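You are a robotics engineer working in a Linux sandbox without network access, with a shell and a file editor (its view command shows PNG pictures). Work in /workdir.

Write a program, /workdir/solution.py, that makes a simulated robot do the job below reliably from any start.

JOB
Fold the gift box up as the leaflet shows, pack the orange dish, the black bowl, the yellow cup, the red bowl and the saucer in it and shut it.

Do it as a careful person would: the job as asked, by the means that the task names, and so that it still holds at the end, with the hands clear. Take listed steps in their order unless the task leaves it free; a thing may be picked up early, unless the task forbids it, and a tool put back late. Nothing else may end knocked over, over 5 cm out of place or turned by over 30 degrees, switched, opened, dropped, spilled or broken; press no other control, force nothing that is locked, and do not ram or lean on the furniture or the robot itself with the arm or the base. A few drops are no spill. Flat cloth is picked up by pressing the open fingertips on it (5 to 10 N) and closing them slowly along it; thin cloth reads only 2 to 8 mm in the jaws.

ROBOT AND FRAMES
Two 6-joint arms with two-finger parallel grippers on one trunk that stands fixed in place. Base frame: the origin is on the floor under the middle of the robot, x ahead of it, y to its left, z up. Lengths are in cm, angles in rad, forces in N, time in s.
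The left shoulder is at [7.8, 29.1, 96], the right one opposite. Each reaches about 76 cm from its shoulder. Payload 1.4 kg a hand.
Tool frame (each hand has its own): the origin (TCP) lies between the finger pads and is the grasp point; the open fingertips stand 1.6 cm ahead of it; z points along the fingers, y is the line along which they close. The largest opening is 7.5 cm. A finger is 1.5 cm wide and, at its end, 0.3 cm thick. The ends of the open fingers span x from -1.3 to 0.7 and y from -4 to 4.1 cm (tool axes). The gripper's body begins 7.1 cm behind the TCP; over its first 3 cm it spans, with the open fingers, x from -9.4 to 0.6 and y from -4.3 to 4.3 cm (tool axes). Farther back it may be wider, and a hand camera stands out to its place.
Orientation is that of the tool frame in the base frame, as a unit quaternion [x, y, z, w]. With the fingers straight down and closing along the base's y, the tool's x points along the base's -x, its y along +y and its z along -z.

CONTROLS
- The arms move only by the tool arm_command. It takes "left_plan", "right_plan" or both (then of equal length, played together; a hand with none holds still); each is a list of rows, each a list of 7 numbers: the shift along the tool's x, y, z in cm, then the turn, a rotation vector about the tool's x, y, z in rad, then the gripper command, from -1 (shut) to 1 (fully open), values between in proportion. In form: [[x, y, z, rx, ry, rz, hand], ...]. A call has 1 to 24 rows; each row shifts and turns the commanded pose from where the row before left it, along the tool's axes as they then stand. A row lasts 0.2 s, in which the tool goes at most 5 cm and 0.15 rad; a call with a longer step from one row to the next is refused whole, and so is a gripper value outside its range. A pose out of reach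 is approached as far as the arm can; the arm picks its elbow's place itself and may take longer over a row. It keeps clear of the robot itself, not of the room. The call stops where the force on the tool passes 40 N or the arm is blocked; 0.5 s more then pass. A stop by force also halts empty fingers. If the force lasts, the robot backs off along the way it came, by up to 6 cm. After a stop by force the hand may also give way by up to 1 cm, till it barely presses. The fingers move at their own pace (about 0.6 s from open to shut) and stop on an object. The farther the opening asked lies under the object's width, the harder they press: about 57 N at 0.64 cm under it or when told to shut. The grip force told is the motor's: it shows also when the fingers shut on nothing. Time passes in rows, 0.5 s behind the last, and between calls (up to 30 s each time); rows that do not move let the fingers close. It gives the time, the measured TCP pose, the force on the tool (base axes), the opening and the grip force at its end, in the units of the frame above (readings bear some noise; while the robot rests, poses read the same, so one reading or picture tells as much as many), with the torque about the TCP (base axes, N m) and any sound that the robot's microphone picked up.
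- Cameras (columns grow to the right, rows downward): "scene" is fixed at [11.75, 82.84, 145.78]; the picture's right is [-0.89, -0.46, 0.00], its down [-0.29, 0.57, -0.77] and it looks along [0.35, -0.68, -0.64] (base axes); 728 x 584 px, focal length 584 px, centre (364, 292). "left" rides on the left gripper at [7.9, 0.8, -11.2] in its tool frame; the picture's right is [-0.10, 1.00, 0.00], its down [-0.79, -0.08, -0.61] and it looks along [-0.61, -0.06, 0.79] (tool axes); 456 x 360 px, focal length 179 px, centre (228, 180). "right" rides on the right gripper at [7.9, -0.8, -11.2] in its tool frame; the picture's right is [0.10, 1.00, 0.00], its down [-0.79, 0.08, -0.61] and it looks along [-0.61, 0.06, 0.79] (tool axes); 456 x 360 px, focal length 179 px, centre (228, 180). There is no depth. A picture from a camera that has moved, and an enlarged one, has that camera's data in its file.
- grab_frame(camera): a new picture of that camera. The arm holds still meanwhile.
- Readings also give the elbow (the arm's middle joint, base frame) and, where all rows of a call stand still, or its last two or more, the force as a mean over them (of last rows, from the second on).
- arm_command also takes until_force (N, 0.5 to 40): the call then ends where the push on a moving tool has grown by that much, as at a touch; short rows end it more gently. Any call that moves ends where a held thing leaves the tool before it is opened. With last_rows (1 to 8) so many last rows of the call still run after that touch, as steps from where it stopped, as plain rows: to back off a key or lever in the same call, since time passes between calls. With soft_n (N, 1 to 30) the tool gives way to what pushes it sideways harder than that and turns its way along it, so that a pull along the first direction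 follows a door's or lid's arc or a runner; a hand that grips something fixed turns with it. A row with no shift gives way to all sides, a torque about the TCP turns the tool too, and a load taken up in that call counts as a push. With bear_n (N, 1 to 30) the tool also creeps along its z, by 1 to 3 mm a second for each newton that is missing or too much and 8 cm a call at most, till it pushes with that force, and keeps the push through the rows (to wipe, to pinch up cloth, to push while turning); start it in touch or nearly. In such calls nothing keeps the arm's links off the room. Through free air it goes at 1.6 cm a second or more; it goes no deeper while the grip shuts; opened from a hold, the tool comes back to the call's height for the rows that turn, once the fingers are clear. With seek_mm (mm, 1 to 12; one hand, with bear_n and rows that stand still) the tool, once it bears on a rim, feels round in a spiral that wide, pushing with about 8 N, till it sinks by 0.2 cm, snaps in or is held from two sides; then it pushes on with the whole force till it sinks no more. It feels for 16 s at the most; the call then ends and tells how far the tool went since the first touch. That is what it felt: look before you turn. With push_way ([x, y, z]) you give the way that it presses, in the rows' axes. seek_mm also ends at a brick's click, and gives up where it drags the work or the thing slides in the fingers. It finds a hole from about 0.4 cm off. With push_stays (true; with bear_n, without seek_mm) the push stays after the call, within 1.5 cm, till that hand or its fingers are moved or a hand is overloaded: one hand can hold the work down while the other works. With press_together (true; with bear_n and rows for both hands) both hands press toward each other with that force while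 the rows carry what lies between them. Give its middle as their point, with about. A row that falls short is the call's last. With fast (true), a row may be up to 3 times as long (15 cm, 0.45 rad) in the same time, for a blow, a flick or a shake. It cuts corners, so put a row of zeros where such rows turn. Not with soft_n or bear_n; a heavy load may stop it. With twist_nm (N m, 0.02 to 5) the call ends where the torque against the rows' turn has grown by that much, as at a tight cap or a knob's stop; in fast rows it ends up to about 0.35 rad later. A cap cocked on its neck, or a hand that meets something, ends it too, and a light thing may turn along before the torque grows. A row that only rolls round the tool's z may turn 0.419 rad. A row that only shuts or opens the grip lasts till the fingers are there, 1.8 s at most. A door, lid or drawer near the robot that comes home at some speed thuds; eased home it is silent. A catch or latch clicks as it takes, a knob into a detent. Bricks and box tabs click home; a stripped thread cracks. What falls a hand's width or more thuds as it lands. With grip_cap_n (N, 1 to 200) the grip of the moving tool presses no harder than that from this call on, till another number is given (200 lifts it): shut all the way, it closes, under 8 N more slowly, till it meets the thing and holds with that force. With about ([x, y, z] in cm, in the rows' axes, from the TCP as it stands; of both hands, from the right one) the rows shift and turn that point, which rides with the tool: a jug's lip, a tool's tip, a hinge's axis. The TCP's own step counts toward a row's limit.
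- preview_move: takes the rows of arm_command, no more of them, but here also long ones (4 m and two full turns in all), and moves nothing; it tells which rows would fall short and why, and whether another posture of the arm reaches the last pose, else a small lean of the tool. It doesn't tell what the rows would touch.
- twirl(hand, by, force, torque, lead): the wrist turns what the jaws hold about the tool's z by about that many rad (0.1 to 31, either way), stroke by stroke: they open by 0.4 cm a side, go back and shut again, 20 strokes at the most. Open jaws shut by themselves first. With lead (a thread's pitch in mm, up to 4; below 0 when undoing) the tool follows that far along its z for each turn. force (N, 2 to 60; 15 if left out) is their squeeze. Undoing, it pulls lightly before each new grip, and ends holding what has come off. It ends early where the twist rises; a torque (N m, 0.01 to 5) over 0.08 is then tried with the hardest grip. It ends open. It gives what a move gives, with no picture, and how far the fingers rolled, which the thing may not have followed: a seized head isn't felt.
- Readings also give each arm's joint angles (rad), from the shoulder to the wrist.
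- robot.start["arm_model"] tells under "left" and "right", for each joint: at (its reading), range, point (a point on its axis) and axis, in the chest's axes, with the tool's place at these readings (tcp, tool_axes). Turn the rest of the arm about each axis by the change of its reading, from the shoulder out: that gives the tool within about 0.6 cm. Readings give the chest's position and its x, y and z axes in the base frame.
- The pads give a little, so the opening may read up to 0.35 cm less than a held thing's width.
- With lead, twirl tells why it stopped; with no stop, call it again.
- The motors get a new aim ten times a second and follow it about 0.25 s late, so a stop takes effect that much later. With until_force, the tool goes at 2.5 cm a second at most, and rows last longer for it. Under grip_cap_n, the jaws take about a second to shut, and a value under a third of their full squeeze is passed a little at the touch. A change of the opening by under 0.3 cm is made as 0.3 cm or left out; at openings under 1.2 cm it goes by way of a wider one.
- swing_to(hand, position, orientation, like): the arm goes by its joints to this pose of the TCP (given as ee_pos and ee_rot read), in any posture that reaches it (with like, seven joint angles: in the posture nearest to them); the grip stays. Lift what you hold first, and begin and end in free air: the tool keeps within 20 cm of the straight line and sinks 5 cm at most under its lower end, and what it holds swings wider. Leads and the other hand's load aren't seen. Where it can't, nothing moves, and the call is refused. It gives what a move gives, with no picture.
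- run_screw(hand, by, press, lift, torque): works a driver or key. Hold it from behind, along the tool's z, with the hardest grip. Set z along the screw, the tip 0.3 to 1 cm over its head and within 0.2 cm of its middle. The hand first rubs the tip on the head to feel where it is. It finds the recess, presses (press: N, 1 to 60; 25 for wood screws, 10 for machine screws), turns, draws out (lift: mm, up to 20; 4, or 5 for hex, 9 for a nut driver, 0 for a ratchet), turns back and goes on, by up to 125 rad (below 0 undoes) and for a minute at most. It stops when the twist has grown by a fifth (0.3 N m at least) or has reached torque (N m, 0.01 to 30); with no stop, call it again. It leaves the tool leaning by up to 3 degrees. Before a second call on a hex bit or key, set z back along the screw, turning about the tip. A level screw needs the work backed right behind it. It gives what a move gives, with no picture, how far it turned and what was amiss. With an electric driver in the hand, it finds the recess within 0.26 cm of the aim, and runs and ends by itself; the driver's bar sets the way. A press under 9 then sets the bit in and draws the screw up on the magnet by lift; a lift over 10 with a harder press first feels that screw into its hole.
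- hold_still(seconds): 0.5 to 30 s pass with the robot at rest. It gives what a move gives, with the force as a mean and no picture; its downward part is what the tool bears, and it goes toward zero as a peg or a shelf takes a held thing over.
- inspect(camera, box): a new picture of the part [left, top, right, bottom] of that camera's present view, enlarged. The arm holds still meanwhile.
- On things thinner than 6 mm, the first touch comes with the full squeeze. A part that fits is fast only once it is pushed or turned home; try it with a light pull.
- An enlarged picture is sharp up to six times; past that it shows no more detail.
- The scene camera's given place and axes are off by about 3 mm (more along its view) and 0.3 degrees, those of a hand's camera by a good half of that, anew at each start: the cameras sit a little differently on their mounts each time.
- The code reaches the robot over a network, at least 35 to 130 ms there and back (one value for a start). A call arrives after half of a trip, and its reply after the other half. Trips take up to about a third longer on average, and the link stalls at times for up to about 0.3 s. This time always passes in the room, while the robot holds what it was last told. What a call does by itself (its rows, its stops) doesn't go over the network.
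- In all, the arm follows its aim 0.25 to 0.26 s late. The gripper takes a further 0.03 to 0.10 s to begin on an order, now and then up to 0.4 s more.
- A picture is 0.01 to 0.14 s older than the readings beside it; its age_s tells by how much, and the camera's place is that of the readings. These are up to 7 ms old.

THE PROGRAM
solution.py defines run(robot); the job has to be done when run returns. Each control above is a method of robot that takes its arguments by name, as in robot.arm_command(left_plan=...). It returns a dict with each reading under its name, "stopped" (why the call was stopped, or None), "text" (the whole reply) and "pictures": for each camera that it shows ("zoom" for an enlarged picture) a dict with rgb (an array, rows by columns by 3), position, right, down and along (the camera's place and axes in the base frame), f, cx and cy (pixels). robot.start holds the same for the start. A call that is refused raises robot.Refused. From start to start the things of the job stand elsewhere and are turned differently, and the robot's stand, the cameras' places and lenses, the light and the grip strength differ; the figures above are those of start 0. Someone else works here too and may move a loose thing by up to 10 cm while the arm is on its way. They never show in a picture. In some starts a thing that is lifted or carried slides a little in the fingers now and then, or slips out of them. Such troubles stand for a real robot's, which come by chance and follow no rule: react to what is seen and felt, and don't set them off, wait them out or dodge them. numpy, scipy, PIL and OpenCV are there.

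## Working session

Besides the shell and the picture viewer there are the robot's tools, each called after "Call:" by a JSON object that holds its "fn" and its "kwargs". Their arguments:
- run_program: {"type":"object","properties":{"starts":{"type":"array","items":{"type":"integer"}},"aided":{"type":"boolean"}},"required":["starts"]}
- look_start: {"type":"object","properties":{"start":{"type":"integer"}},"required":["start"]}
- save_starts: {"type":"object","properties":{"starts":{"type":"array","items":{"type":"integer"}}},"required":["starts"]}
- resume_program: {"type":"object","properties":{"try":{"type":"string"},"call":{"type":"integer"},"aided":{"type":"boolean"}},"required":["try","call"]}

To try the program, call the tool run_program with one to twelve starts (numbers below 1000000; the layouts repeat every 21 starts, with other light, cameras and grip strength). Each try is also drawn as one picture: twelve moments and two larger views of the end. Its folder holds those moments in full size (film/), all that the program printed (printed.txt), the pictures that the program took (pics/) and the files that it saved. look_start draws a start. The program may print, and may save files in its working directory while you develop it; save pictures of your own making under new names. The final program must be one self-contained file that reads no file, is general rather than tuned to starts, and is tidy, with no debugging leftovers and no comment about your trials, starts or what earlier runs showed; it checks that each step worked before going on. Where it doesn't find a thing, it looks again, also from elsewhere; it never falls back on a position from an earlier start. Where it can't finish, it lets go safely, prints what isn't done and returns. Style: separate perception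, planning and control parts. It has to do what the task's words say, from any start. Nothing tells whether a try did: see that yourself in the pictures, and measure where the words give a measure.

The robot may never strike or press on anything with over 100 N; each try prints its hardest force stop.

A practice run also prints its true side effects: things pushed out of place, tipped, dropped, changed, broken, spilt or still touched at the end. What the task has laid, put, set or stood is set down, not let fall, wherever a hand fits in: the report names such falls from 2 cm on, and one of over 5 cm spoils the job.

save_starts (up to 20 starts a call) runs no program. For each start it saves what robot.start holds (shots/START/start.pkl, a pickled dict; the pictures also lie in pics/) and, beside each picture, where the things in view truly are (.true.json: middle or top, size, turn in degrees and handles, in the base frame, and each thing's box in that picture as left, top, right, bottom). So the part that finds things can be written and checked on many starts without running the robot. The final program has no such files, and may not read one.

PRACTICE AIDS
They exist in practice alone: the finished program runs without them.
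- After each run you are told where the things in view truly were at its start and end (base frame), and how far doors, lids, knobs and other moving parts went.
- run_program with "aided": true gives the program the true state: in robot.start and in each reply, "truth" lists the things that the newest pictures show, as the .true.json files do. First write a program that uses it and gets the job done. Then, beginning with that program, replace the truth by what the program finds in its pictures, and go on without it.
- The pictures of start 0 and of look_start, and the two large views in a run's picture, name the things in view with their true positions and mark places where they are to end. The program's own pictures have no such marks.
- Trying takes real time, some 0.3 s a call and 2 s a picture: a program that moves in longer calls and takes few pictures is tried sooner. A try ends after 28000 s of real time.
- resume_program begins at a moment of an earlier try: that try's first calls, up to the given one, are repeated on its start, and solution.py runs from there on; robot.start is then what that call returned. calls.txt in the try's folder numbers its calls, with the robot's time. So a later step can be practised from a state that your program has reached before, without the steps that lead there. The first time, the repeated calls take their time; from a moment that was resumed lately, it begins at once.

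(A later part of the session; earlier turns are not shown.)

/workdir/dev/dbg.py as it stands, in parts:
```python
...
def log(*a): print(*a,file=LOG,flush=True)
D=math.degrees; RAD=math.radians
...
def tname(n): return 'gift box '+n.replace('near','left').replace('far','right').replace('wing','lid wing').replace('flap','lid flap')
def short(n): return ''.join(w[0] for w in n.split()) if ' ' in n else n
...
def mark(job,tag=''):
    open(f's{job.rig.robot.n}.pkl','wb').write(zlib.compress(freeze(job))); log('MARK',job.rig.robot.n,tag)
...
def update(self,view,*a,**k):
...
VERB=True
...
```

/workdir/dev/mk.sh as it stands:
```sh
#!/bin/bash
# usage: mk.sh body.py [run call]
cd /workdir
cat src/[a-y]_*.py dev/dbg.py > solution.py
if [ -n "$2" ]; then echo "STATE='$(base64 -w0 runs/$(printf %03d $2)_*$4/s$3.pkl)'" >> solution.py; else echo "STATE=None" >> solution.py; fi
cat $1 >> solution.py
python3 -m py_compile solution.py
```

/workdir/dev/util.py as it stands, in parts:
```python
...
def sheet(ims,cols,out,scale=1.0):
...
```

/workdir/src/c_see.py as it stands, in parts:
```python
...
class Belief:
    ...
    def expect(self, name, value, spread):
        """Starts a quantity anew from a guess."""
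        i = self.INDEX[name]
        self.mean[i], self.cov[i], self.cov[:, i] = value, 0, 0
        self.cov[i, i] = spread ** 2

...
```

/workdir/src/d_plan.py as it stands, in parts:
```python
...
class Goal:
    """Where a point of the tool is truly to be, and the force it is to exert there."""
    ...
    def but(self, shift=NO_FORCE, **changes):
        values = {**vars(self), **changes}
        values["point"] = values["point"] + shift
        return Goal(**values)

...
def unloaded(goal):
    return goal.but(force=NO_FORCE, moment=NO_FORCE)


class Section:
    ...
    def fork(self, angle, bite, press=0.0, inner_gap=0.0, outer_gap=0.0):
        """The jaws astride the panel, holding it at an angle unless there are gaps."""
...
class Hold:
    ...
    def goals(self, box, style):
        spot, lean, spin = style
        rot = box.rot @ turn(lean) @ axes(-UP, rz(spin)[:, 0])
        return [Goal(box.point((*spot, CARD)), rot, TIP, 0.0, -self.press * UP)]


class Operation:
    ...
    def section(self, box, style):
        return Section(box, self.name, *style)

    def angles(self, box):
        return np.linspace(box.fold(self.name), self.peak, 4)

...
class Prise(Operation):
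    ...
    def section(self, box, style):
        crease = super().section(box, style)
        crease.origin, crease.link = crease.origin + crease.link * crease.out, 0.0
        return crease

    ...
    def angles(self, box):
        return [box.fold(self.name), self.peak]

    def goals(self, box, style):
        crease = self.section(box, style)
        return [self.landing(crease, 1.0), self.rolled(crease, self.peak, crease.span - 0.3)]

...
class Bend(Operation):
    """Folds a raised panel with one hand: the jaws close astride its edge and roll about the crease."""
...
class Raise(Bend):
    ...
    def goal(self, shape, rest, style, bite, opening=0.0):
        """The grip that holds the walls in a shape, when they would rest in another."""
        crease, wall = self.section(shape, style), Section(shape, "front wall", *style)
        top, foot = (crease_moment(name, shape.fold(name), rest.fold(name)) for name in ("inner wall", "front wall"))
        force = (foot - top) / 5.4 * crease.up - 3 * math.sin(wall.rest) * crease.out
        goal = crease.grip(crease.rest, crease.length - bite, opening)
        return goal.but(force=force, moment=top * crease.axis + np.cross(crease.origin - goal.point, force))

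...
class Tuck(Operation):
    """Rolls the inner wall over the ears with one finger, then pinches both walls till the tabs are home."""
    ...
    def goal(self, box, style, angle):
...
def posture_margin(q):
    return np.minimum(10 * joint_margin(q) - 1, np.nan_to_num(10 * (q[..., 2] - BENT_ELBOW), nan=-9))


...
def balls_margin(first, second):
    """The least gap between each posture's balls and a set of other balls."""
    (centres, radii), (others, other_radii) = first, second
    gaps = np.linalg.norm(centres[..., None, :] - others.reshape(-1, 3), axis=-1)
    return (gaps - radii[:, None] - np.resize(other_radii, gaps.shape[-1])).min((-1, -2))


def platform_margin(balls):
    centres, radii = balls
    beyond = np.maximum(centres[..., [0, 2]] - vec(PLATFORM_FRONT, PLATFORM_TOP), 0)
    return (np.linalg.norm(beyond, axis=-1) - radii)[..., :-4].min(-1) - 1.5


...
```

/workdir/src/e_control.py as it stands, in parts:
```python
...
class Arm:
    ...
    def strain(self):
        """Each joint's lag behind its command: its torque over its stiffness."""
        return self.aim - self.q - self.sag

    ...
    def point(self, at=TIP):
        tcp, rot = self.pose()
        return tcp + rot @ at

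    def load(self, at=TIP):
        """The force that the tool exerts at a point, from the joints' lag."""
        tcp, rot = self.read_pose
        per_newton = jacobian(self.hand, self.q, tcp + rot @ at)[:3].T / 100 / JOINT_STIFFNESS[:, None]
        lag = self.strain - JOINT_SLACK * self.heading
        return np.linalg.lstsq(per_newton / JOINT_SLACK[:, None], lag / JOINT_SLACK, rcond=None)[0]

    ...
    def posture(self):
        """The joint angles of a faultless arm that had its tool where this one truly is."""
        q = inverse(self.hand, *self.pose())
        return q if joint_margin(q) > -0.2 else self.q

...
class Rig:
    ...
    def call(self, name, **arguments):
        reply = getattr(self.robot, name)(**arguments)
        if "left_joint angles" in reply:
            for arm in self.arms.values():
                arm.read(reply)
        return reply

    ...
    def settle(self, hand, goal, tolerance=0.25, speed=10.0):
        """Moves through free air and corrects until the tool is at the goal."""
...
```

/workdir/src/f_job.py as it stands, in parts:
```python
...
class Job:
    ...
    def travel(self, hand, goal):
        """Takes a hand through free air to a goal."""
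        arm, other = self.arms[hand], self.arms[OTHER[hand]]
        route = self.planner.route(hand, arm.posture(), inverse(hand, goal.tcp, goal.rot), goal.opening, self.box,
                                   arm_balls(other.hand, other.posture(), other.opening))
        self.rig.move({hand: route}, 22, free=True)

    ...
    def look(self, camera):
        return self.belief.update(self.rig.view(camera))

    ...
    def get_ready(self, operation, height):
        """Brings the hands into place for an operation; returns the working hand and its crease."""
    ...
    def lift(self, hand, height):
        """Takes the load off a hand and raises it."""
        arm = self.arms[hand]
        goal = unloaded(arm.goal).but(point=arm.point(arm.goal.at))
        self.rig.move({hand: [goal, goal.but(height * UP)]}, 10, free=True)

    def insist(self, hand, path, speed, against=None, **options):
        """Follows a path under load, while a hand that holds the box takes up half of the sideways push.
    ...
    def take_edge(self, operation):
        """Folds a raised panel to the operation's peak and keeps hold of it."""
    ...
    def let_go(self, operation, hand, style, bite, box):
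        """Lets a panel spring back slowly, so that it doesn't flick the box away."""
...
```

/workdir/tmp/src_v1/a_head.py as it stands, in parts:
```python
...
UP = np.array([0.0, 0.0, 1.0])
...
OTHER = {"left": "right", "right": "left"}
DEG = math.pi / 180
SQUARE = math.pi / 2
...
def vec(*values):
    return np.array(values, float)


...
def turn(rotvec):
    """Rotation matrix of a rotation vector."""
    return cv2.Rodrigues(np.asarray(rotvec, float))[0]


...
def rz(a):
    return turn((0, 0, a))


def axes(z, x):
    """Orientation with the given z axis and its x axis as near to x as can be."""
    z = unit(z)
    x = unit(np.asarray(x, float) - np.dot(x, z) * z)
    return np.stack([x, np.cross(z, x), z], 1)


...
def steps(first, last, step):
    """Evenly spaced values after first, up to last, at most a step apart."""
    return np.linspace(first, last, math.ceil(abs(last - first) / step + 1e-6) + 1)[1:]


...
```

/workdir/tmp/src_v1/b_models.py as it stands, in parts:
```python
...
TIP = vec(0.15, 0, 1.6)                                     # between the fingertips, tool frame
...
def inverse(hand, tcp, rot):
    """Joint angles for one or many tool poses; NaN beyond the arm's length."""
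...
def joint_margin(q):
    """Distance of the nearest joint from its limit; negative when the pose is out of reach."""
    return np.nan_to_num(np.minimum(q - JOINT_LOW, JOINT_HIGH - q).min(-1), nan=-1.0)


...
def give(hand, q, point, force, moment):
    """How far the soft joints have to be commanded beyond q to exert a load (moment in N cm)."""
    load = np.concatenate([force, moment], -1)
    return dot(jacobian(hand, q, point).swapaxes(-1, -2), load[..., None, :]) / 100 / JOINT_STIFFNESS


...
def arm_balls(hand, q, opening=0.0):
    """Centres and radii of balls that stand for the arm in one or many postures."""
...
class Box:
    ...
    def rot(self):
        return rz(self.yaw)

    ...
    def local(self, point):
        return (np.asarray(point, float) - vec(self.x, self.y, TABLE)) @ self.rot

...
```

View /workdir/tmp/leaf0.png

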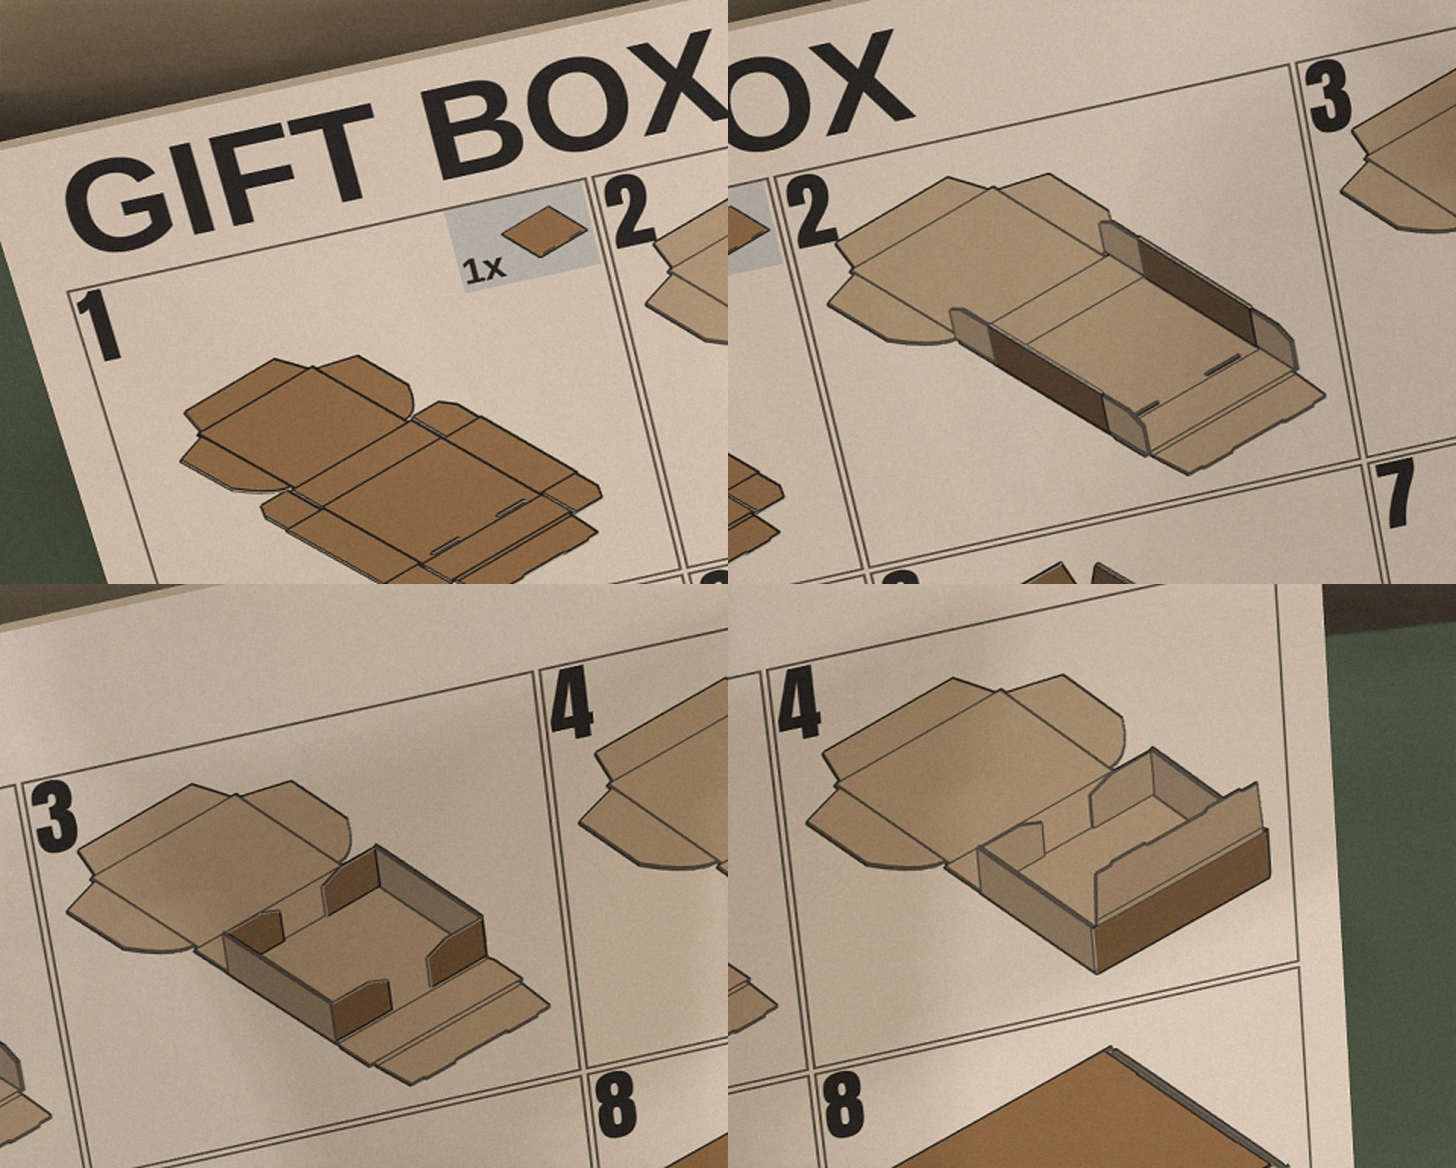

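View /workdir/tmp/leaf1.png

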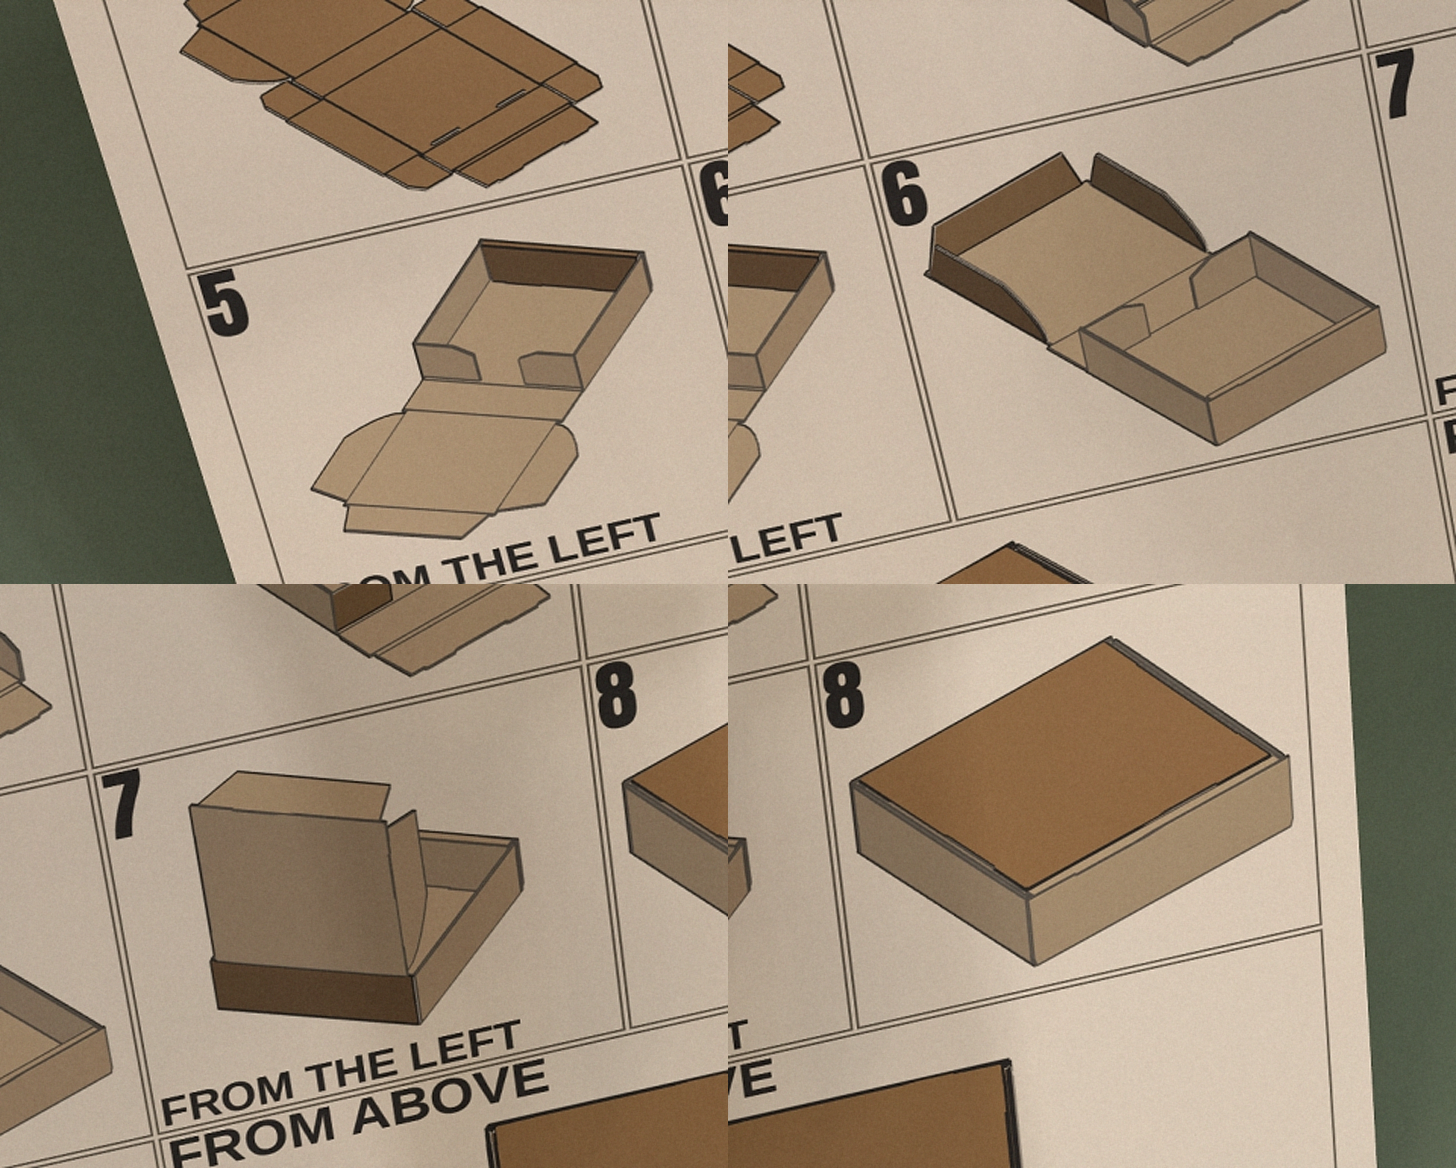

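```bash
cd /workdir; python3 - <<'E'
import json
j=json.load(open('shots/10/pics/000_scene.true.json'))
j=j if isinstance(j,list) else j['things']
for t in j: print({k:v for k,v in t.items() if k!='box'})
E
```

```text
{'name': 'gift box', 'centre': [40.1, -16.2, 74.1], 'size': [16.3, 17.3, 0.3], 'yaw': 5.0, 'tilt': 0, 'foot_top_z': [74.0, 74.3]}
{'name': 'orange dish', 'centre': [41.8, -42.2, 74.9], 'size': [5.0, 5.0, 1.9], 'yaw': -41.0, 'tilt': 0, 'foot_top_z': [74.0, 75.9]}
{'name': 'gift box inside', 'top': [40.1, -16.0, 74.3], 'size': [13.6, 13.6], 'yaw': 5.0}
{'name': 'black bowl', 'centre': [30.1, -39.9, 75.0], 'size': [4.4, 4.4, 2.0], 'yaw': -173.0, 'tilt': 0, 'foot_top_z': [74.0, 76.0]}
{'name': 'yellow cup', 'centre': [54.6, -53.0, 75.1], 'size': [4.0, 4.0, 2.2], 'yaw': 9.0, 'tilt': 0, 'foot_top_z': [74.0, 76.2]}
{'name': 'red bowl', 'centre': [59.4, 13.5, 75.0], 'size': [4.8, 4.8, 2.0], 'yaw': -95.0, 'tilt': 0, 'foot_top_z': [74.0, 76.0]}
{'name': 'saucer', 'centre': [48.7, 35.3, 74.8], 'size': [5.4, 5.4, 1.6], 'yaw': -85.0, 'tilt': 0, 'foot_top_z': [74.0, 75.6]}
{'name': 'gift box lid flap', 'centre': [37.4, 15.9, 74.1], 'handles': [[37.3, 17.3, 74.1]], 'moves': 'turns', 'axis': [1.0, 0.08, 0.0], 'pivot': [37.6, 13.8, 74.1], 'now': 0.0, 'shut_open': [90.0, 0.0]}
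{'name': 'gift box left front ear', 'centre': [30.4, -28.3, 74.1], 'handles': [[31.6, -30.5, 74.1]], 'moves': 'turns', 'axis': [-1.0, -0.08, 0.0], 'pivot': [30.1, -25.4, 74.1], 'now': -0.0, 'shut_open': [90.0, 0.0]}
{'name': 'gift box left lid wing', 'centre': [28.6, 5.2, 74.1], 'handles': [[27.0, 6.2, 74.1]], 'moves': 'turns', 'axis': [-0.08, 1.0, 0.0], 'pivot': [30.6, 5.0, 74.1], 'now': 0.0, 'shut_open': [90.0, 0.0]}
{'name': 'gift box lid', 'centre': [38.3, 5.7, 74.1], 'moves': 'turns', 'axis': [1.0, 0.08, 0.0], 'pivot': [39.0, -2.5, 74.1], 'now': 0.0, 'shut_open': [90.0, 0.0]}
{'name': 'gift box inner wall', 'centre': [41.5, -33.1, 74.1], 'handles': [[41.7, -34.8, 74.1]], 'moves': 'turns', 'axis': [-1.0, -0.08, 0.0], 'pivot': [41.3, -30.6, 74.1], 'now': -0.0, 'shut_open': [90.0, 0.0]}
{'name': 'gift box right lid wing', 'centre': [47.9, 6.8, 74.1], 'handles': [[49.3, 8.1, 74.1]], 'moves': 'turns', 'axis': [0.08, -1.0, 0.0], 'pivot': [45.9, 6.3, 74.1], 'now': 0.0, 'shut_open': [90.0, 0.0]}
{'name': 'gift box wall top', 'centre': [41.3, -30.3, 74.1], 'moves': 'turns', 'axis': [-1.0, -0.08, 0.0], 'pivot': [41.3, -29.9, 74.1], 'now': -0.0, 'shut_open': [90.0, 0.0]}
{'name': 'gift box front wall', 'centre': [41.0, -27.4, 74.1], 'moves': 'turns', 'axis': [-1.0, -0.08, 0.0], 'pivot': [40.8, -24.8, 74.1], 'now': -0.0, 'shut_open': [90.0, 0.0]}
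```

```bash
cd /workdir; d=runs/038_start10; ls $d/pics | tail -30; cat dev/util.py; tail -22 $d/calls.txt | cut -c1-200
```

```text
143_right.json
143_right.png
150_right.json
150_right.png
155_left.json
155_left.png
159_right.json
159_right.png
165_right.json
165_right.png
168_right.json
168_right.png
173_left.json
173_left.png
177_right.json
177_right.png
180_right.json
180_right.png
182_right.json
182_right.png
185_right.json
185_right.png
187_right.json
187_right.png
189_right.json
189_right.png
191_right.json
191_right.png
193_right.json
193_right.png
import json,glob,os,numpy as np,cv2
from PIL import Image
np.set_printoptions(precision=2, suppress=True, linewidth=200)
def last(): return sorted(glob.glob('/workdir/runs/*'))[-1]
def run(n): return glob.glob(f'/workdir/runs/{n:03d}_*')[0]
def load(path):
    c=json.load(open(path[:-4]+'.json'))
    c={k:(np.array(v) if isinstance(v,list) else v) for k,v in c.items()}
    c['rgb']=np.array(Image.open(path).convert('RGB'))
    return c
def proj(c,P):
    d=np.asarray(P,float)-c['position']
    z=d@c['along']
    return np.stack([c['cx']+c['f']*(d@c['right'])/z,c['cy']+c['f']*(d@c['down'])/z],-1)
def sheet(ims,cols,out,scale=1.0):
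    ims=[Image.open(i).convert('RGB') if isinstance(i,str) else (Image.fromarray(i) if isinstance(i,np.ndarray) else i) for i in ims]
    w=int(max(i.width for i in ims)*scale);h=int(max(i.height for i in ims)*scale)
    W=Image.new('RGB',(w*cols,h*((len(ims)+cols-1)//cols)))
    for k,im in enumerate(ims):
        s=min(w/im.width,h/im.height)
        W.paste(im.resize((int(im.width*s),int(im.height*s)),Image.LANCZOS),((k%cols)*w,(k//cols)*h))
    W.save(out)
138 328.2 s arm_command
139 328.2 s grab_frame
140 329.5 s arm_command
141 331.0 s arm_command
142 334.6 s arm_command
143 334.7 s grab_frame
144 335.9 s arm_command
145 340.0 s arm_command
146 340.0 s grab_frame
147 342.4 s arm_command
148 342.5 s grab_frame
149 345.2 s arm_command
150 345.2 s grab_frame
151 348.0 s arm_command
152 348.0 s grab_frame
153 350.4 s arm_command
154 350.5 s grab_frame
155 353.0 s arm_command
156 353.0 s grab_frame
157 356.8 s arm_command
158 356.9 s grab_frame
159 359.5 s arm_command
```

```bash
cd /workdir; python3 - <<'E'
import sys; sys.path.insert(0,'dev')
from util import *
d='runs/038_start10/pics/'
sheet([d+f'{n}_right.png' for n in (177,180,182,185,187,189,191,193)]+[d+'173_left.png'],3,'tmp/a.png',1.15)
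E
cat runs/038_start10/pics/191_right.json | head -c 1500
```

```text
{"position": [35.85, -24.15, 90.06], "right": [-0.3904, 0.9204, 0.0208], "down": [0.7179, 0.2902, 0.6328], "along": [0.5764, 0.262, -0.7741], "f": 179.0, "cx": 228.0, "cy": 180.0, "age_s": 0.02}
```

View /workdir/tmp/a.png

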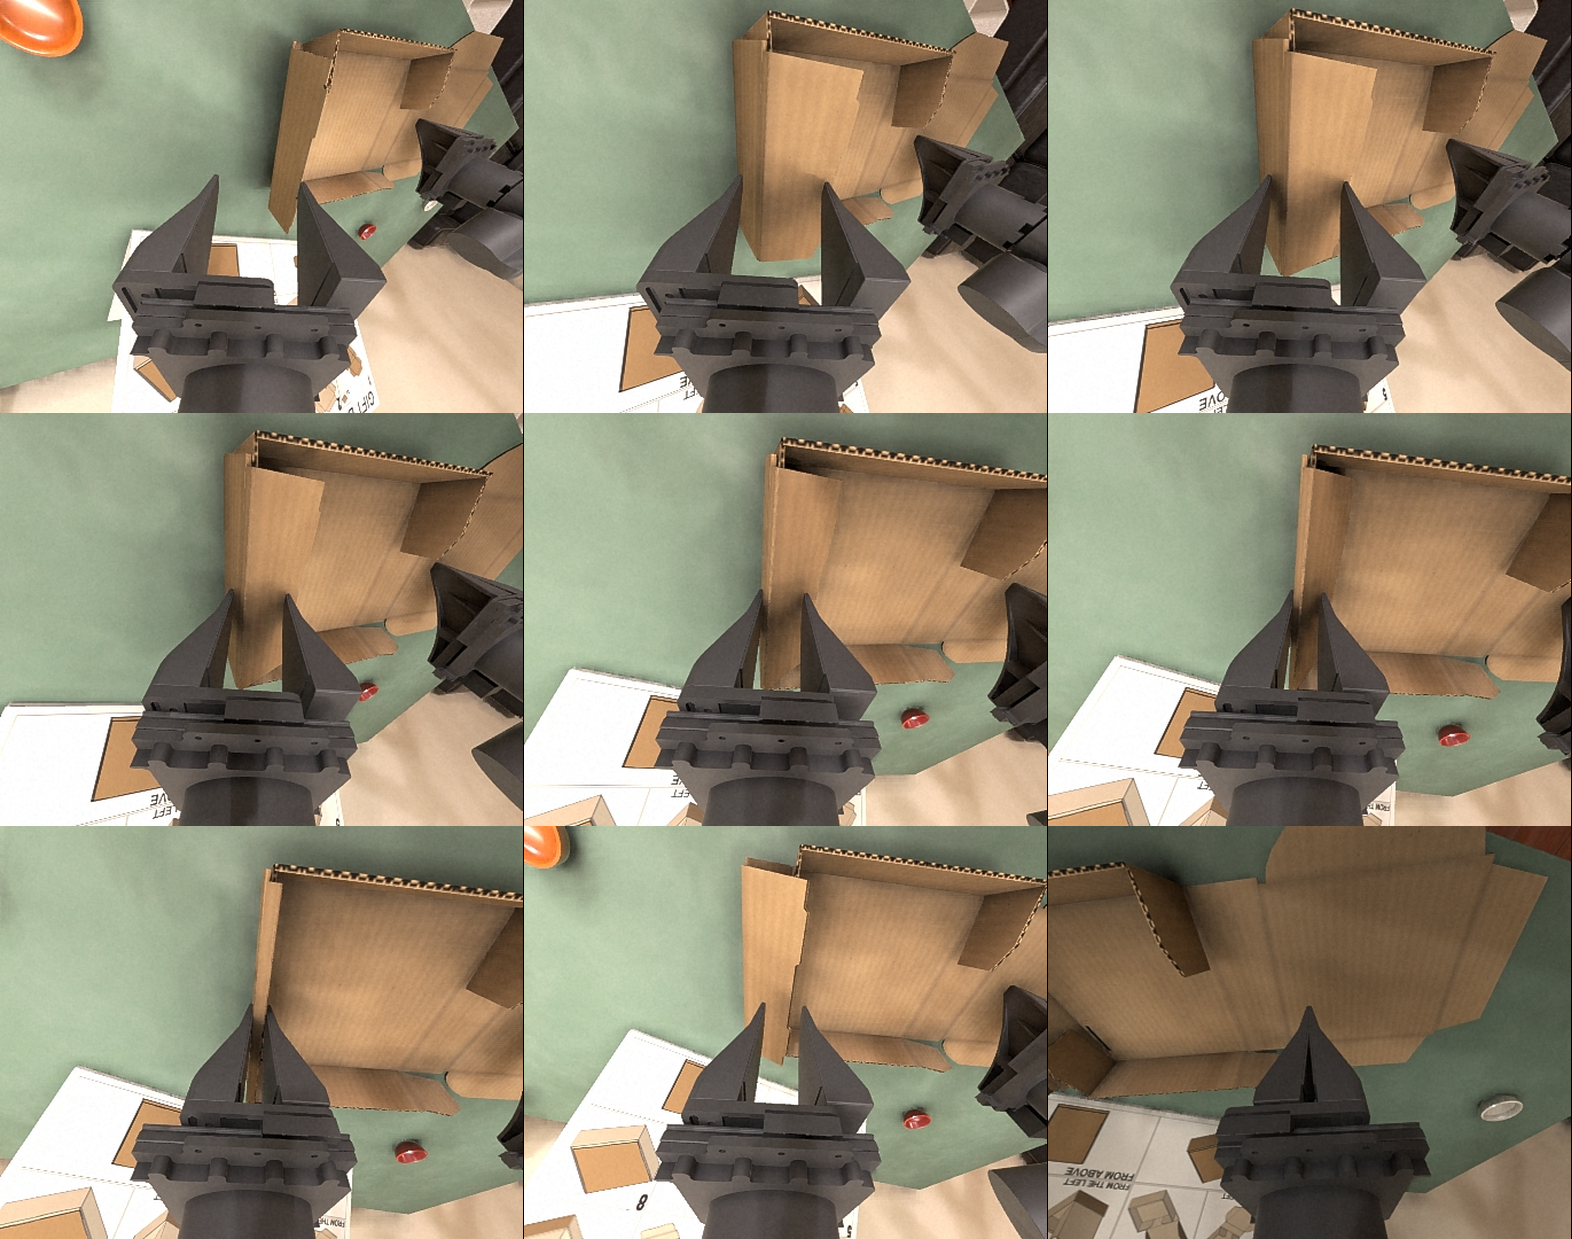

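```bash
cd /workdir; cat >> dev/dbg.py <<'E'

def peek(job,tag,hand,names=('front wall','wall top','inner wall','near front ear','far front ear','near side','far side'),cams=('scene','left','right')):
    f={}
    for c in cams: job.rig.call('grab_frame',camera=c); f.update(job.rig.robot.fresh)
    a=job.arms[hand]; b=job.box; t=f.get('gift box',{})
    log(f"  {job.rig.robot.n} t{job.rig.robot.t:.0f} {tag}",' '.join(f"{short(n)} {f[tname(n)]['now']:.0f}" for n in names if tname(n) in f),t.get('centre'),t.get('yaw'),t.get('tilt'),f"S{a.squeeze:.0f} o{a.opening:.2f}",b.local(a.point(a.goal.at)).round(1),b.local(a.goal.point).round(1),(b.rot.T@a.load(a.goal.at)).round())
E
cat > tmp/e15.py <<'E'
CHEAT=True; VERB=False
def main(job):
    op=Tuck()
    hand, style = job.get_ready(op, 4)
    holder, box = job.arms[OTHER[hand]].goal, job.box
    job.rig.settle(hand, unloaded(op.goals(box, style)[0]), 0.4, 8)
    first, *_, last = op.angles(box)
    cuts=[first]+[RAD(a) for a in (130,160,190,220,250,270)]
    for a,b in zip(cuts,cuts[1:]):
        path = [op.goal(box, style, angle) for angle in steps(a, b, 4 * DEG)]
        job.insist(hand, path, 5, holder, grip_cap_n=200)
        peek(job,f'{D(b):.0f}',hand)
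        if abs(D(b)-190)<1:
            job.rig.call('hold_still',seconds=8); peek(job,'held',hand)
    g=path[-1].but(opening=0.0)
    job.insist(hand, [g], 5, holder, dwell=5); peek(job,'pinch',hand)
    job.rig.call('hold_still',seconds=10); peek(job,'held',hand)
    mark(job,'pinched')
    for f in (15,22):
        job.insist(hand,[g.but(force=-f*UP)],5,dwell=3); peek(job,f'down {f}',hand)
    for o in (0.5,0.9,1.3):
        job.insist(hand,[g.but(force=-20*UP,opening=o)],5,dwell=3); peek(job,f'open {o}',hand)
    job.insist(hand,[g.but(force=-20*UP)],5,dwell=5); peek(job,f'shut',hand)
    path = [unloaded(g).but(opening=opening) for opening in steps(0.6, 2.6, 0.4)]
    job.insist(hand, path + [path[-1].but(7 * UP)], 7, holder); peek(job,'free',hand)
E
dev/mk.sh tmp/e15.py 38 136; grep -n "^13[5-7] " runs/038_start10/calls.txt
```

```text
135:135 318.1 s grab_frame
136:136 321.6 s arm_command
137:137 325.8 s arm_command
```

Call:
{"fn": "resume_program", "kwargs": {"try": "038_start10", "call": 136, "aided": true}}

```text
start 10: the program ran to its end; ended at 389 s after 73 calls; force stops 0; side effects: market lid is still touched; picture: runs/039_start10/film.png
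truly, at the start (base frame, cm): gift box middle [40.1, -16.2, 74.1], turned 5.0 degrees; orange dish middle [41.8, -42.2, 74.9], turned -41.0 degrees; gift box inside top [40.1, -16.0, 74.3], turned 5.0 degrees; black bowl middle [30.1, -39.9, 75.0], turned -173.0 degrees; yellow cup middle [54.6, -53.0, 75.1], turned 9.0 degrees; red bowl middle [59.4, 13.5, 75.0], turned -95.0 degrees; saucer middle [48.7, 35.3, 74.8], turned -85.0 degrees; gift box lid flap middle [37.4, 15.9, 74.1], turned to 0.0 degrees (shut 90.0, open 0.0); gift box left front ear middle [30.4, -28.3, 74.1], turned to -0.0 degrees (shut 90.0, open 0.0); gift box left lid wing middle [28.6, 5.2, 74.1], turned to 0.0 degrees (shut 90.0, open 0.0); gift box lid middle [38.3, 5.7, 74.1], turned to 0.0 degrees (shut 90.0, open 0.0); gift box inner wall middle [41.5, -33.1, 74.1], turned to -0.0 degrees (shut 90.0, open 0.0); gift box right lid wing middle [47.9, 6.8, 74.1], turned to 0.0 degrees (shut 90.0, open 0.0); gift box wall top middle [41.3, -30.3, 74.1], turned to -0.0 degrees (shut 90.0, open 0.0); gift box front wall middle [41.0, -27.4, 74.1], turned to -0.0 degrees (shut 90.0, open 0.0)
truly, at the end (base frame, cm): gift box middle [40.9, -13.0, 74.2], turned 19.0 degrees; orange dish middle [41.8, -42.2, 74.9], turned -41.0 degrees; gift box inside top [40.8, -12.8, 74.3], turned 19.0 degrees; black bowl middle [30.1, -39.9, 75.0], turned -173.0 degrees; yellow cup middle [54.6, -53.0, 75.1], turned 9.0 degrees; red bowl middle [59.4, 13.5, 75.0], turned -95.0 degrees; saucer middle [48.7, 35.3, 74.8], turned -85.0 degrees; gift box lid middle [33.9, 7.8, 74.1], turned to 0.1 degrees (shut 90.0, open 0.0); gift box inner wall middle [43.9, -21.9, 79.8], turned to 72.2 degrees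 (shut 90.0, open 0.0); gift box back wall middle [37.3, -2.3, 74.1], turned to -0.1 degrees (shut 90.0, open 0.0); gift box wall top middle [44.7, -24.1, 78.6], turned to 32.8 degrees (shut 90.0, open 0.0); gift box front wall middle [44.2, -22.6, 76.2], turned to 52.7 degrees (shut 90.0, open 0.0); gift box right front ear middle [48.7, -19.3, 76.9], turned to 86.4 degrees (shut 90.0, open 0.0); gift box left front ear middle [38.2, -22.9, 77.2], turned to 85.7 degrees (shut 90.0, open 0.0); gift box right back ear middle [45.8, 0.4, 76.7], turned to -11.9 degrees (shut 90.0, open 0.0); gift box right lid wing middle [42.9, 11.2, 74.2], turned to 1.1 degrees (shut 90.0, open 0.0)
truly, parts that move: gift box lid flap turns from 90 (shut) to 0 (open) degrees: 0 at the start, 0 to 0.1 on the way, 0.1 at the end; gift box left front ear turns from 90 (shut) to 0 (open) degrees: -0 at the start, -1.5 to 149.8 on the way, 85.7 at the end; gift box left lid wing turns from 90 (shut) to 0 (open) degrees: 0 at the start, 0 to 0.2 on the way, 0.2 at the end; gift box lid turns from 90 (shut) to 0 (open) degrees: 0 at the start, 0 to 2.6 on the way, 0.1 at the end; gift box inner wall turns from 90 (shut) to 0 (open) degrees: -0 at the start, -0 to 122.7 on the way, 72.2 at the end; gift box right lid wing turns from 90 (shut) to 0 (open) degrees: 0 at the start, 0 to 1.4 on the way, 1.1 at the end; gift box wall top turns from 90 (shut) to 0 (open) degrees: -0 at the start, -0.4 to 58.8 on the way, 32.8 at the end; gift box front wall turns from 90 (shut) to 0 (open) degrees: -0 at the start, -0.5 to 93.4 on the way, 52.7 at the end
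```

```bash
cd /workdir; cut -c1-220 runs/039_start10/log.txt
```

```text
 choose Tuck inner wall ('right', [0.0, 1.0, 0.0], (array([ 0, 17]), array([0., 0., 0.]), 180)) 1.2s
139 t328 look sh0.92/167/4 box 40.9,-13.0,19/40.9,-13.0,19 fw 52 iw 36 ns 78/77 nfe 86 nbe 87/87 fs 84/83 ffe 87 fbe -12/-12
144 t335 look sh0.95/207/5 box 40.8,-13.0,19/40.9,-13.0,19 fw 52/52 iw 36/36 ns 78 nfe 86 nbe 87/87 fs 84 ffe 87 fbe -12/-12
  149 t339 130 fw 85 wt 2 iw 49 nfe 88 ffe 89 [40.9, -13.0, 74.2] 19.0 0 S0 o5.78 [-0.3 -6.5  8.2] [-0.  -7.9  8.1] [-0.  2. -1.]
  153 t342 160 fw 90 wt 6 iw 72 nfe 90 ffe 90 [40.9, -13.0, 74.1] 19.0 0 S0 o5.80 [-0.5 -4.1  6.6] [ 0.  -5.9  6.9] [ 0.  2. -4.]
  157 t344 190 fw 90 wt 5 iw 94 nfe 90 ffe 90 [40.9, -13.0, 74.1] 19.0 0 S9 o4.22 [-0.4 -4.8  5.2] [ 0.  -5.4  5.3] [  0.   5. -10.]
  161 t353 held fw 91 wt 10 iw 101 nfe 91 ffe 92 [40.9, -13.0, 74.1] 19.0 0 S2 o4.00 [-0.4 -4.9  4.5] [ 0.  -5.4  5.3] [-0.  4. -6.]
  165 t356 220 fw 90 wt 19 iw 114 nfe 90 ffe 90 [40.9, -13.0, 74.2] 19.0 0 S18 o3.33 [-0.6 -5.3  3. ] [ 0.  -5.7  3.8] [ 0.  2. -6.]
  169 t359 250 fw 90 wt 39 iw 117 nfe 90 [40.9, -13.0, 74.2] 19.0 0 S16 o2.11 [-0.5 -6.5  2.3] [ 0.  -6.9  2.7] [ 0. -0. -6.]
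  173 t361 270 fw 90 wt 51 iw 122 nfe 90 [40.9, -13.0, 74.1] 19.0 0 S10 o1.10 [-0.5 -7.6  2.3] [ 0.  -7.8  2.3] [ 0. -0. -6.]
  177 t363 pinch fw 91 wt 56 iw 123 nfe 90 ffe 90 [40.9, -13.0, 74.2] 19.0 0 S56 o0.80 [-0.5 -7.8  2.3] [ 0.  -7.8  2.3] [ 0.  0. -6.]
  181 t374 held fw 91 wt 58 iw 122 nfe 90 ffe 90 [40.9, -13.0, 74.2] 19.0 0 S56 o0.82 [-0.5 -7.8  2.2] [ 0.  -7.8  2.3] [ 0.  0. -6.]
MARK 181 pinched
  185 t376 down 15 fw 91 wt 58 iw 122 nfe 90 ffe 90 [40.9, -13.0, 74.2] 19.0 0 S56 o0.82 [-0.5 -7.8  2.3] [ 0.  -7.8  2.3] [  0.   0. -17.]
  189 t378 down 22 fw 90 wt 58 iw 121 nfe 90 ffe 90 [40.9, -13.0, 74.2] 19.0 0 S56 o0.82 [-0.5 -7.8  2.3] [ 0.  -7.8  2.3] [ -0.  -0. -24.]
  193 t379 open 0.5 fw 90 wt 59 iw 121 nfe 90 ffe 90 [40.9, -13.0, 74.2] 19.0 0 S30 o0.83 [-0.5 -7.8  2.3] [ 0.  -7.8  2.3] [  0.   0. -21.]
  197 t382 open 0.9 fw 90 wt 55 iw 121 nfe 90 ffe 90 [40.9, -13.0, 74.2] 19.0 0 S6 o1.02 [-0.5 -7.6  2.6] [ 0.  -7.8  2.3] [  0.  -0. -22.]
  201 t383 open 1.3 fw 90 wt 53 iw 117 nfe 90 ffe 90 [40.9, -13.0, 74.2] 19.0 0 S1 o1.34 [-0.5 -7.5  2.6] [ 0.  -7.8  2.3] [  0.  -0. -22.]
  205 t385 shut fw 90 wt 59 iw 121 nfe 90 ffe 90 [40.9, -13.0, 74.2] 19.0 0 S31 o0.83 [-0.5 -7.8  2.2] [ 0.  -7.8  2.3] [ -0.   0. -21.]
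  209 t389 free fw 53 wt 33 iw 72 nfe 86 ffe 86 [40.9, -13.0, 74.2] 19.0 0 S0 o2.57 [-0.1 -7.6  9.4] [ 0.  -7.8  9.3] [-0. -0. -4.]
```

```bash
cd /workdir; cat > tmp/e16.py <<'E'
CHEAT=True; VERB=False
def main(job):
    op=Bend('inner wall',RAD(40))
    hand,style,bite=job.take_edge(op)
    names=('front wall','wall top','inner wall')
    peek(job,'40',hand,names,(hand,))
    crease=op.section(job.box,style); a0=op.peak
    for a in (60,80,100,120,140):
        job.insist(hand,[crease.fork(x,bite,op.PRESS) for x in steps(a0,RAD(a),5*DEG)],5); a0=RAD(a)
        peek(job,f'{a}',hand,names,(hand,'scene'))
        log('    wrench',job.arms[hand].wrench.round(2), 'strain',job.arms[hand].strain.round(3))
        if a in(80,140):
            job.rig.call('hold_still',seconds=8); peek(job,f'held',hand,names,(hand,'scene'))
    op.peak=a0
    job.let_go(op,hand,style,bite,job.box); peek(job,f'free',hand,names,(hand,'scene'))
E
dev/mk.sh tmp/e16.py 38 34
```

```text
(no output)
```

Call:
{"fn": "resume_program", "kwargs": {"try": "038_start10", "call": 34, "aided": true}}

```text
start 10: the program ran to its end; ended at 111 s after 30 calls; force stops 0; side effects: none; picture: runs/040_start10/film.png
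truly, at the start (base frame, cm): gift box middle [40.1, -16.2, 74.1], turned 5.0 degrees; orange dish middle [41.8, -42.2, 74.9], turned -41.0 degrees; gift box inside top [40.1, -16.0, 74.3], turned 5.0 degrees; black bowl middle [30.1, -39.9, 75.0], turned -173.0 degrees; yellow cup middle [54.6, -53.0, 75.1], turned 9.0 degrees; red bowl middle [59.4, 13.5, 75.0], turned -95.0 degrees; saucer middle [48.7, 35.3, 74.8], turned -85.0 degrees; gift box lid flap middle [37.4, 15.9, 74.1], turned to 0.0 degrees (shut 90.0, open 0.0); gift box left front ear middle [30.4, -28.3, 74.1], turned to -0.0 degrees (shut 90.0, open 0.0); gift box left lid wing middle [28.6, 5.2, 74.1], turned to 0.0 degrees (shut 90.0, open 0.0); gift box lid middle [38.3, 5.7, 74.1], turned to 0.0 degrees (shut 90.0, open 0.0); gift box inner wall middle [41.5, -33.1, 74.1], turned to -0.0 degrees (shut 90.0, open 0.0); gift box right lid wing middle [47.9, 6.8, 74.1], turned to 0.0 degrees (shut 90.0, open 0.0); gift box wall top middle [41.3, -30.3, 74.1], turned to -0.0 degrees (shut 90.0, open 0.0); gift box front wall middle [41.0, -27.4, 74.1], turned to -0.0 degrees (shut 90.0, open 0.0)
truly, at the end (base frame, cm): gift box middle [42.0, -14.1, 74.2], turned 16.0 degrees; orange dish middle [41.8, -42.2, 74.9], turned -41.0 degrees; gift box inside top [42.0, -13.9, 74.3], turned 16.0 degrees; black bowl middle [30.1, -39.9, 75.0], turned -173.0 degrees; yellow cup middle [54.6, -53.0, 75.1], turned 9.0 degrees; red bowl middle [59.4, 13.5, 75.0], turned -95.0 degrees; saucer middle [48.7, 35.3, 74.8], turned -85.0 degrees; gift box inner wall middle [46.1, -28.5, 76.6], turned to 78.8 degrees (shut 90.0, open 0.0); gift box wall top middle [45.9, -27.7, 74.2], turned to 0.2 degrees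 (shut 90.0, open 0.0); gift box front wall middle [45.1, -24.9, 74.2], turned to -0.0 degrees (shut 90.0, open 0.0); gift box left front ear middle [35.3, -27.7, 75.7], turned to -0.0 degrees (shut 90.0, open 0.0); gift box right front ear middle [55.4, -22.0, 74.2], turned to 0.2 degrees (shut 90.0, open 0.0); gift box left side middle [32.2, -16.9, 75.7], turned to 37.5 degrees (shut 90.0, open 0.0); gift box right side middle [52.3, -11.2, 74.2], turned to 0.2 degrees (shut 90.0, open 0.0); gift box leaflet middle [71.5, -15.9, 87.3], turned -96.0 degrees; gift box back wall middle [38.9, -3.3, 74.1], turned to 0.0 degrees (shut 90.0, open 0.0)
truly, parts that move: gift box lid flap turns from 90 (shut) to 0 (open) degrees: 0 at the start, 0 to 0 on the way, 0 at the end; gift box left front ear turns from 90 (shut) to 0 (open) degrees: -0 at the start, -0 to -0 on the way, -0 at the end; gift box left lid wing turns from 90 (shut) to 0 (open) degrees: 0 at the start, 0 to 0 on the way, 0 at the end; gift box lid turns from 90 (shut) to 0 (open) degrees: 0 at the start, 0 to 0 on the way, 0 at the end; gift box inner wall turns from 90 (shut) to 0 (open) degrees: -0 at the start, -0 to 133.7 on the way, 78.8 at the end; gift box right lid wing turns from 90 (shut) to 0 (open) degrees: 0 at the start, 0 to 0 on the way, 0 at the end; gift box wall top turns from 90 (shut) to 0 (open) degrees: -0 at the start, -0.2 to 9.9 on the way, 0.2 at the end; gift box front wall turns from 90 (shut) to 0 (open) degrees: -0 at the start, -0.5 to 0.1 on the way, -0 at the end
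```

```bash
cd /workdir; cut -c1-220 runs/040_start10/log.txt
```

```text
 choose Bend inner wall ('right', [0.0, 1.0, 0.0], None) 0.2s
36 t75 look sh0.98/161/1 box 42.0,-13.8,16/42.2,-13.8,16 iw 16/16 ns 37/37
  40 t79 40 fw -0 wt 5 iw 30 [42.0, -13.6, 74.2] 16.0 0 S15 o1.97 [  0.1 -17.    1.5] [  0.  -17.2   2.1] [-0. -2. -5.]
  43 t81 60 fw -0 wt 10 iw 46 [42.0, -13.6, 74.2] 16.0 0 S22 o0.95 [  0.2 -16.1   2.9] [  0.  -16.4   3.3] [-0. -2. -6.]
    wrench [5.6  0.2  3.4  0.32 0.23 0.02] strain [ 0.    0.01  0.01 -0.01  0.04  0.01]
  46 t83 80 fw -0 wt 10 iw 71 [42.0, -13.9, 74.1] 16.0 0 S16 o0.37 [  0.2 -14.9   3.7] [  0. -15.   4.] [-0. -1. -7.]
    wrench [5.3  0.5  4.8  0.29 0.09 0.04] strain [ 0.    0.01  0.02 -0.02  0.04  0.  ]
  49 t92 held fw -0 wt 9 iw 72 [42.0, -13.9, 74.1] 16.0 0 S15 o0.37 [  0.2 -14.9   3.7] [  0. -15.   4.] [-0. -1. -7.]
  52 t93 100 fw -0 wt 8 iw 92 [42.1, -14.3, 74.2] 16.0 0 S56 o0.20 [  0.1 -13.9   3.7] [  0.  -13.6   4.2] [-0.  0. -5.]
    wrench [7.2  0.6  4.4  0.01 0.42 0.04] strain [ 0.01  0.01  0.02 -0.02  0.    0.02]
  55 t95 120 fw -0 wt 8 iw 112 [42.1, -14.1, 74.2] 16.0 0 S56 o0.19 [ -0.1 -12.4   3.2] [  0.  -12.3   3.8] [-0.  1. -5.]
    wrench [-2.5  -2.1   6.6  -0.05  0.11 -0.1 ] strain [ 0.01  0.04  0.   -0.   -0.04  0.02]
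  58 t97 140 fw -0 iw 132 [42.2, -14.0, 74.1] 15.0 0 S56 o0.19 [ -0.  -11.3   2.5] [  0.  -11.3   3.1] [-0.  0. -6.]
    wrench [ 1.9  -0.1   5.1  -0.08  0.1   0.08] strain [ 0.01  0.04  0.   -0.03 -0.07  0.03]
  61 t106 held fw -0 iw 134 [42.2, -14.0, 74.1] 15.0 0 S56 o0.19 [ -0.1 -11.3   2.4] [  0.  -11.3   3.1] [-0.  0. -6.]
  64 t111 free fw -0 wt 0 iw 79 [42.0, -14.1, 74.2] 16.0 0 S0 o3.06 [ -0.2 -15.7   8.1] [  0.  -15.8   8.2] [0. 0. 3.]
```

```bash
cd /workdir; cat > tmp/e17.py <<'E'
CHEAT=True; VERB=False
def best_press(job,hand,spots,force,top=6.0):
    other=job.arms[OTHER[hand]]; ob=arm_balls(other.hand,other.posture(),other.opening); box=job.box; res=[]
    for spot in spots:
        for tilt in (0,15,30,45):
            for a in (range(0,360,30) if tilt else [0]):
                for spin in range(0,360,30):
                    rot=box.rot@turn(rz(RAD(a))@vec(RAD(tilt),0,0))@axes(-UP,rz(RAD(spin))[:,0])
                    g=Goal(box.point((*spot,top)),rot,TIP,0.0,-force*UP)
                    q=inverse(hand,g.tcp,g.rot)
                    if posture_margin(q)<0: continue
                    c=q+give(hand,q,g.point,g.force,g.moment)
                    lag=np.linalg.norm((c-q)[3:])
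                    b=arm_balls(hand,np.array([q,c]))
                    m=min(posture_margin(q),10*joint_margin(c),20*(.28-lag),balls_margin(b,ob).min()/2-1.2,platform_margin(b).min())
                    res.append((float(m)-0.01*tilt,float(m),spot,tilt,a,spin,lag,g))
    res.sort(key=lambda r:-r[0])
    for r in res[:3]: log(r[:-1])
    return res[0][-1]
def main(job):
    R=job.arms['right']; g0=R.goal
    job.belief.expect('front wall',SQUARE,.02); job.belief.expect('wall top',RAD(58),.02); job.belief.expect('inner wall',RAD(122),.02)
    job.lift('left',8)
    g=best_press(job,'left',[(-6.5,-8.2),(6.5,-8.2),(-5,-8.2),(5,-8.2)],22)
    job.travel('left',unloaded(g).but(3*UP))
    job.look('left')
    job.rig.settle('left',unloaded(g).but(.8*UP),0.15)
    peek(job,'above','left'); mark(job,'above')
    job.insist('right',[g0.but(opening=0.85,force=-6*UP)],5,dwell=3); peek(job,'loose','right')
    for f in (6,12,18,24,30):
        job.insist('left',[g.but(force=-f*UP)],5,dwell=5); peek(job,f'press {f}','left')
    job.insist('right',[g0.but(opening=0.0,force=-6*UP)],5,dwell=5); peek(job,'tight','right')
    job.lift('left',4); peek(job,'lifted','right')
    path = [unloaded(g0).but(opening=opening) for opening in steps(0.6, 2.6, 0.4)]
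    job.insist('right', path + [path[-1].but(3 * UP)], 7); peek(job,'free','right')
E
dev/mk.sh tmp/e17.py 39 181
```

```text
(no output)
```

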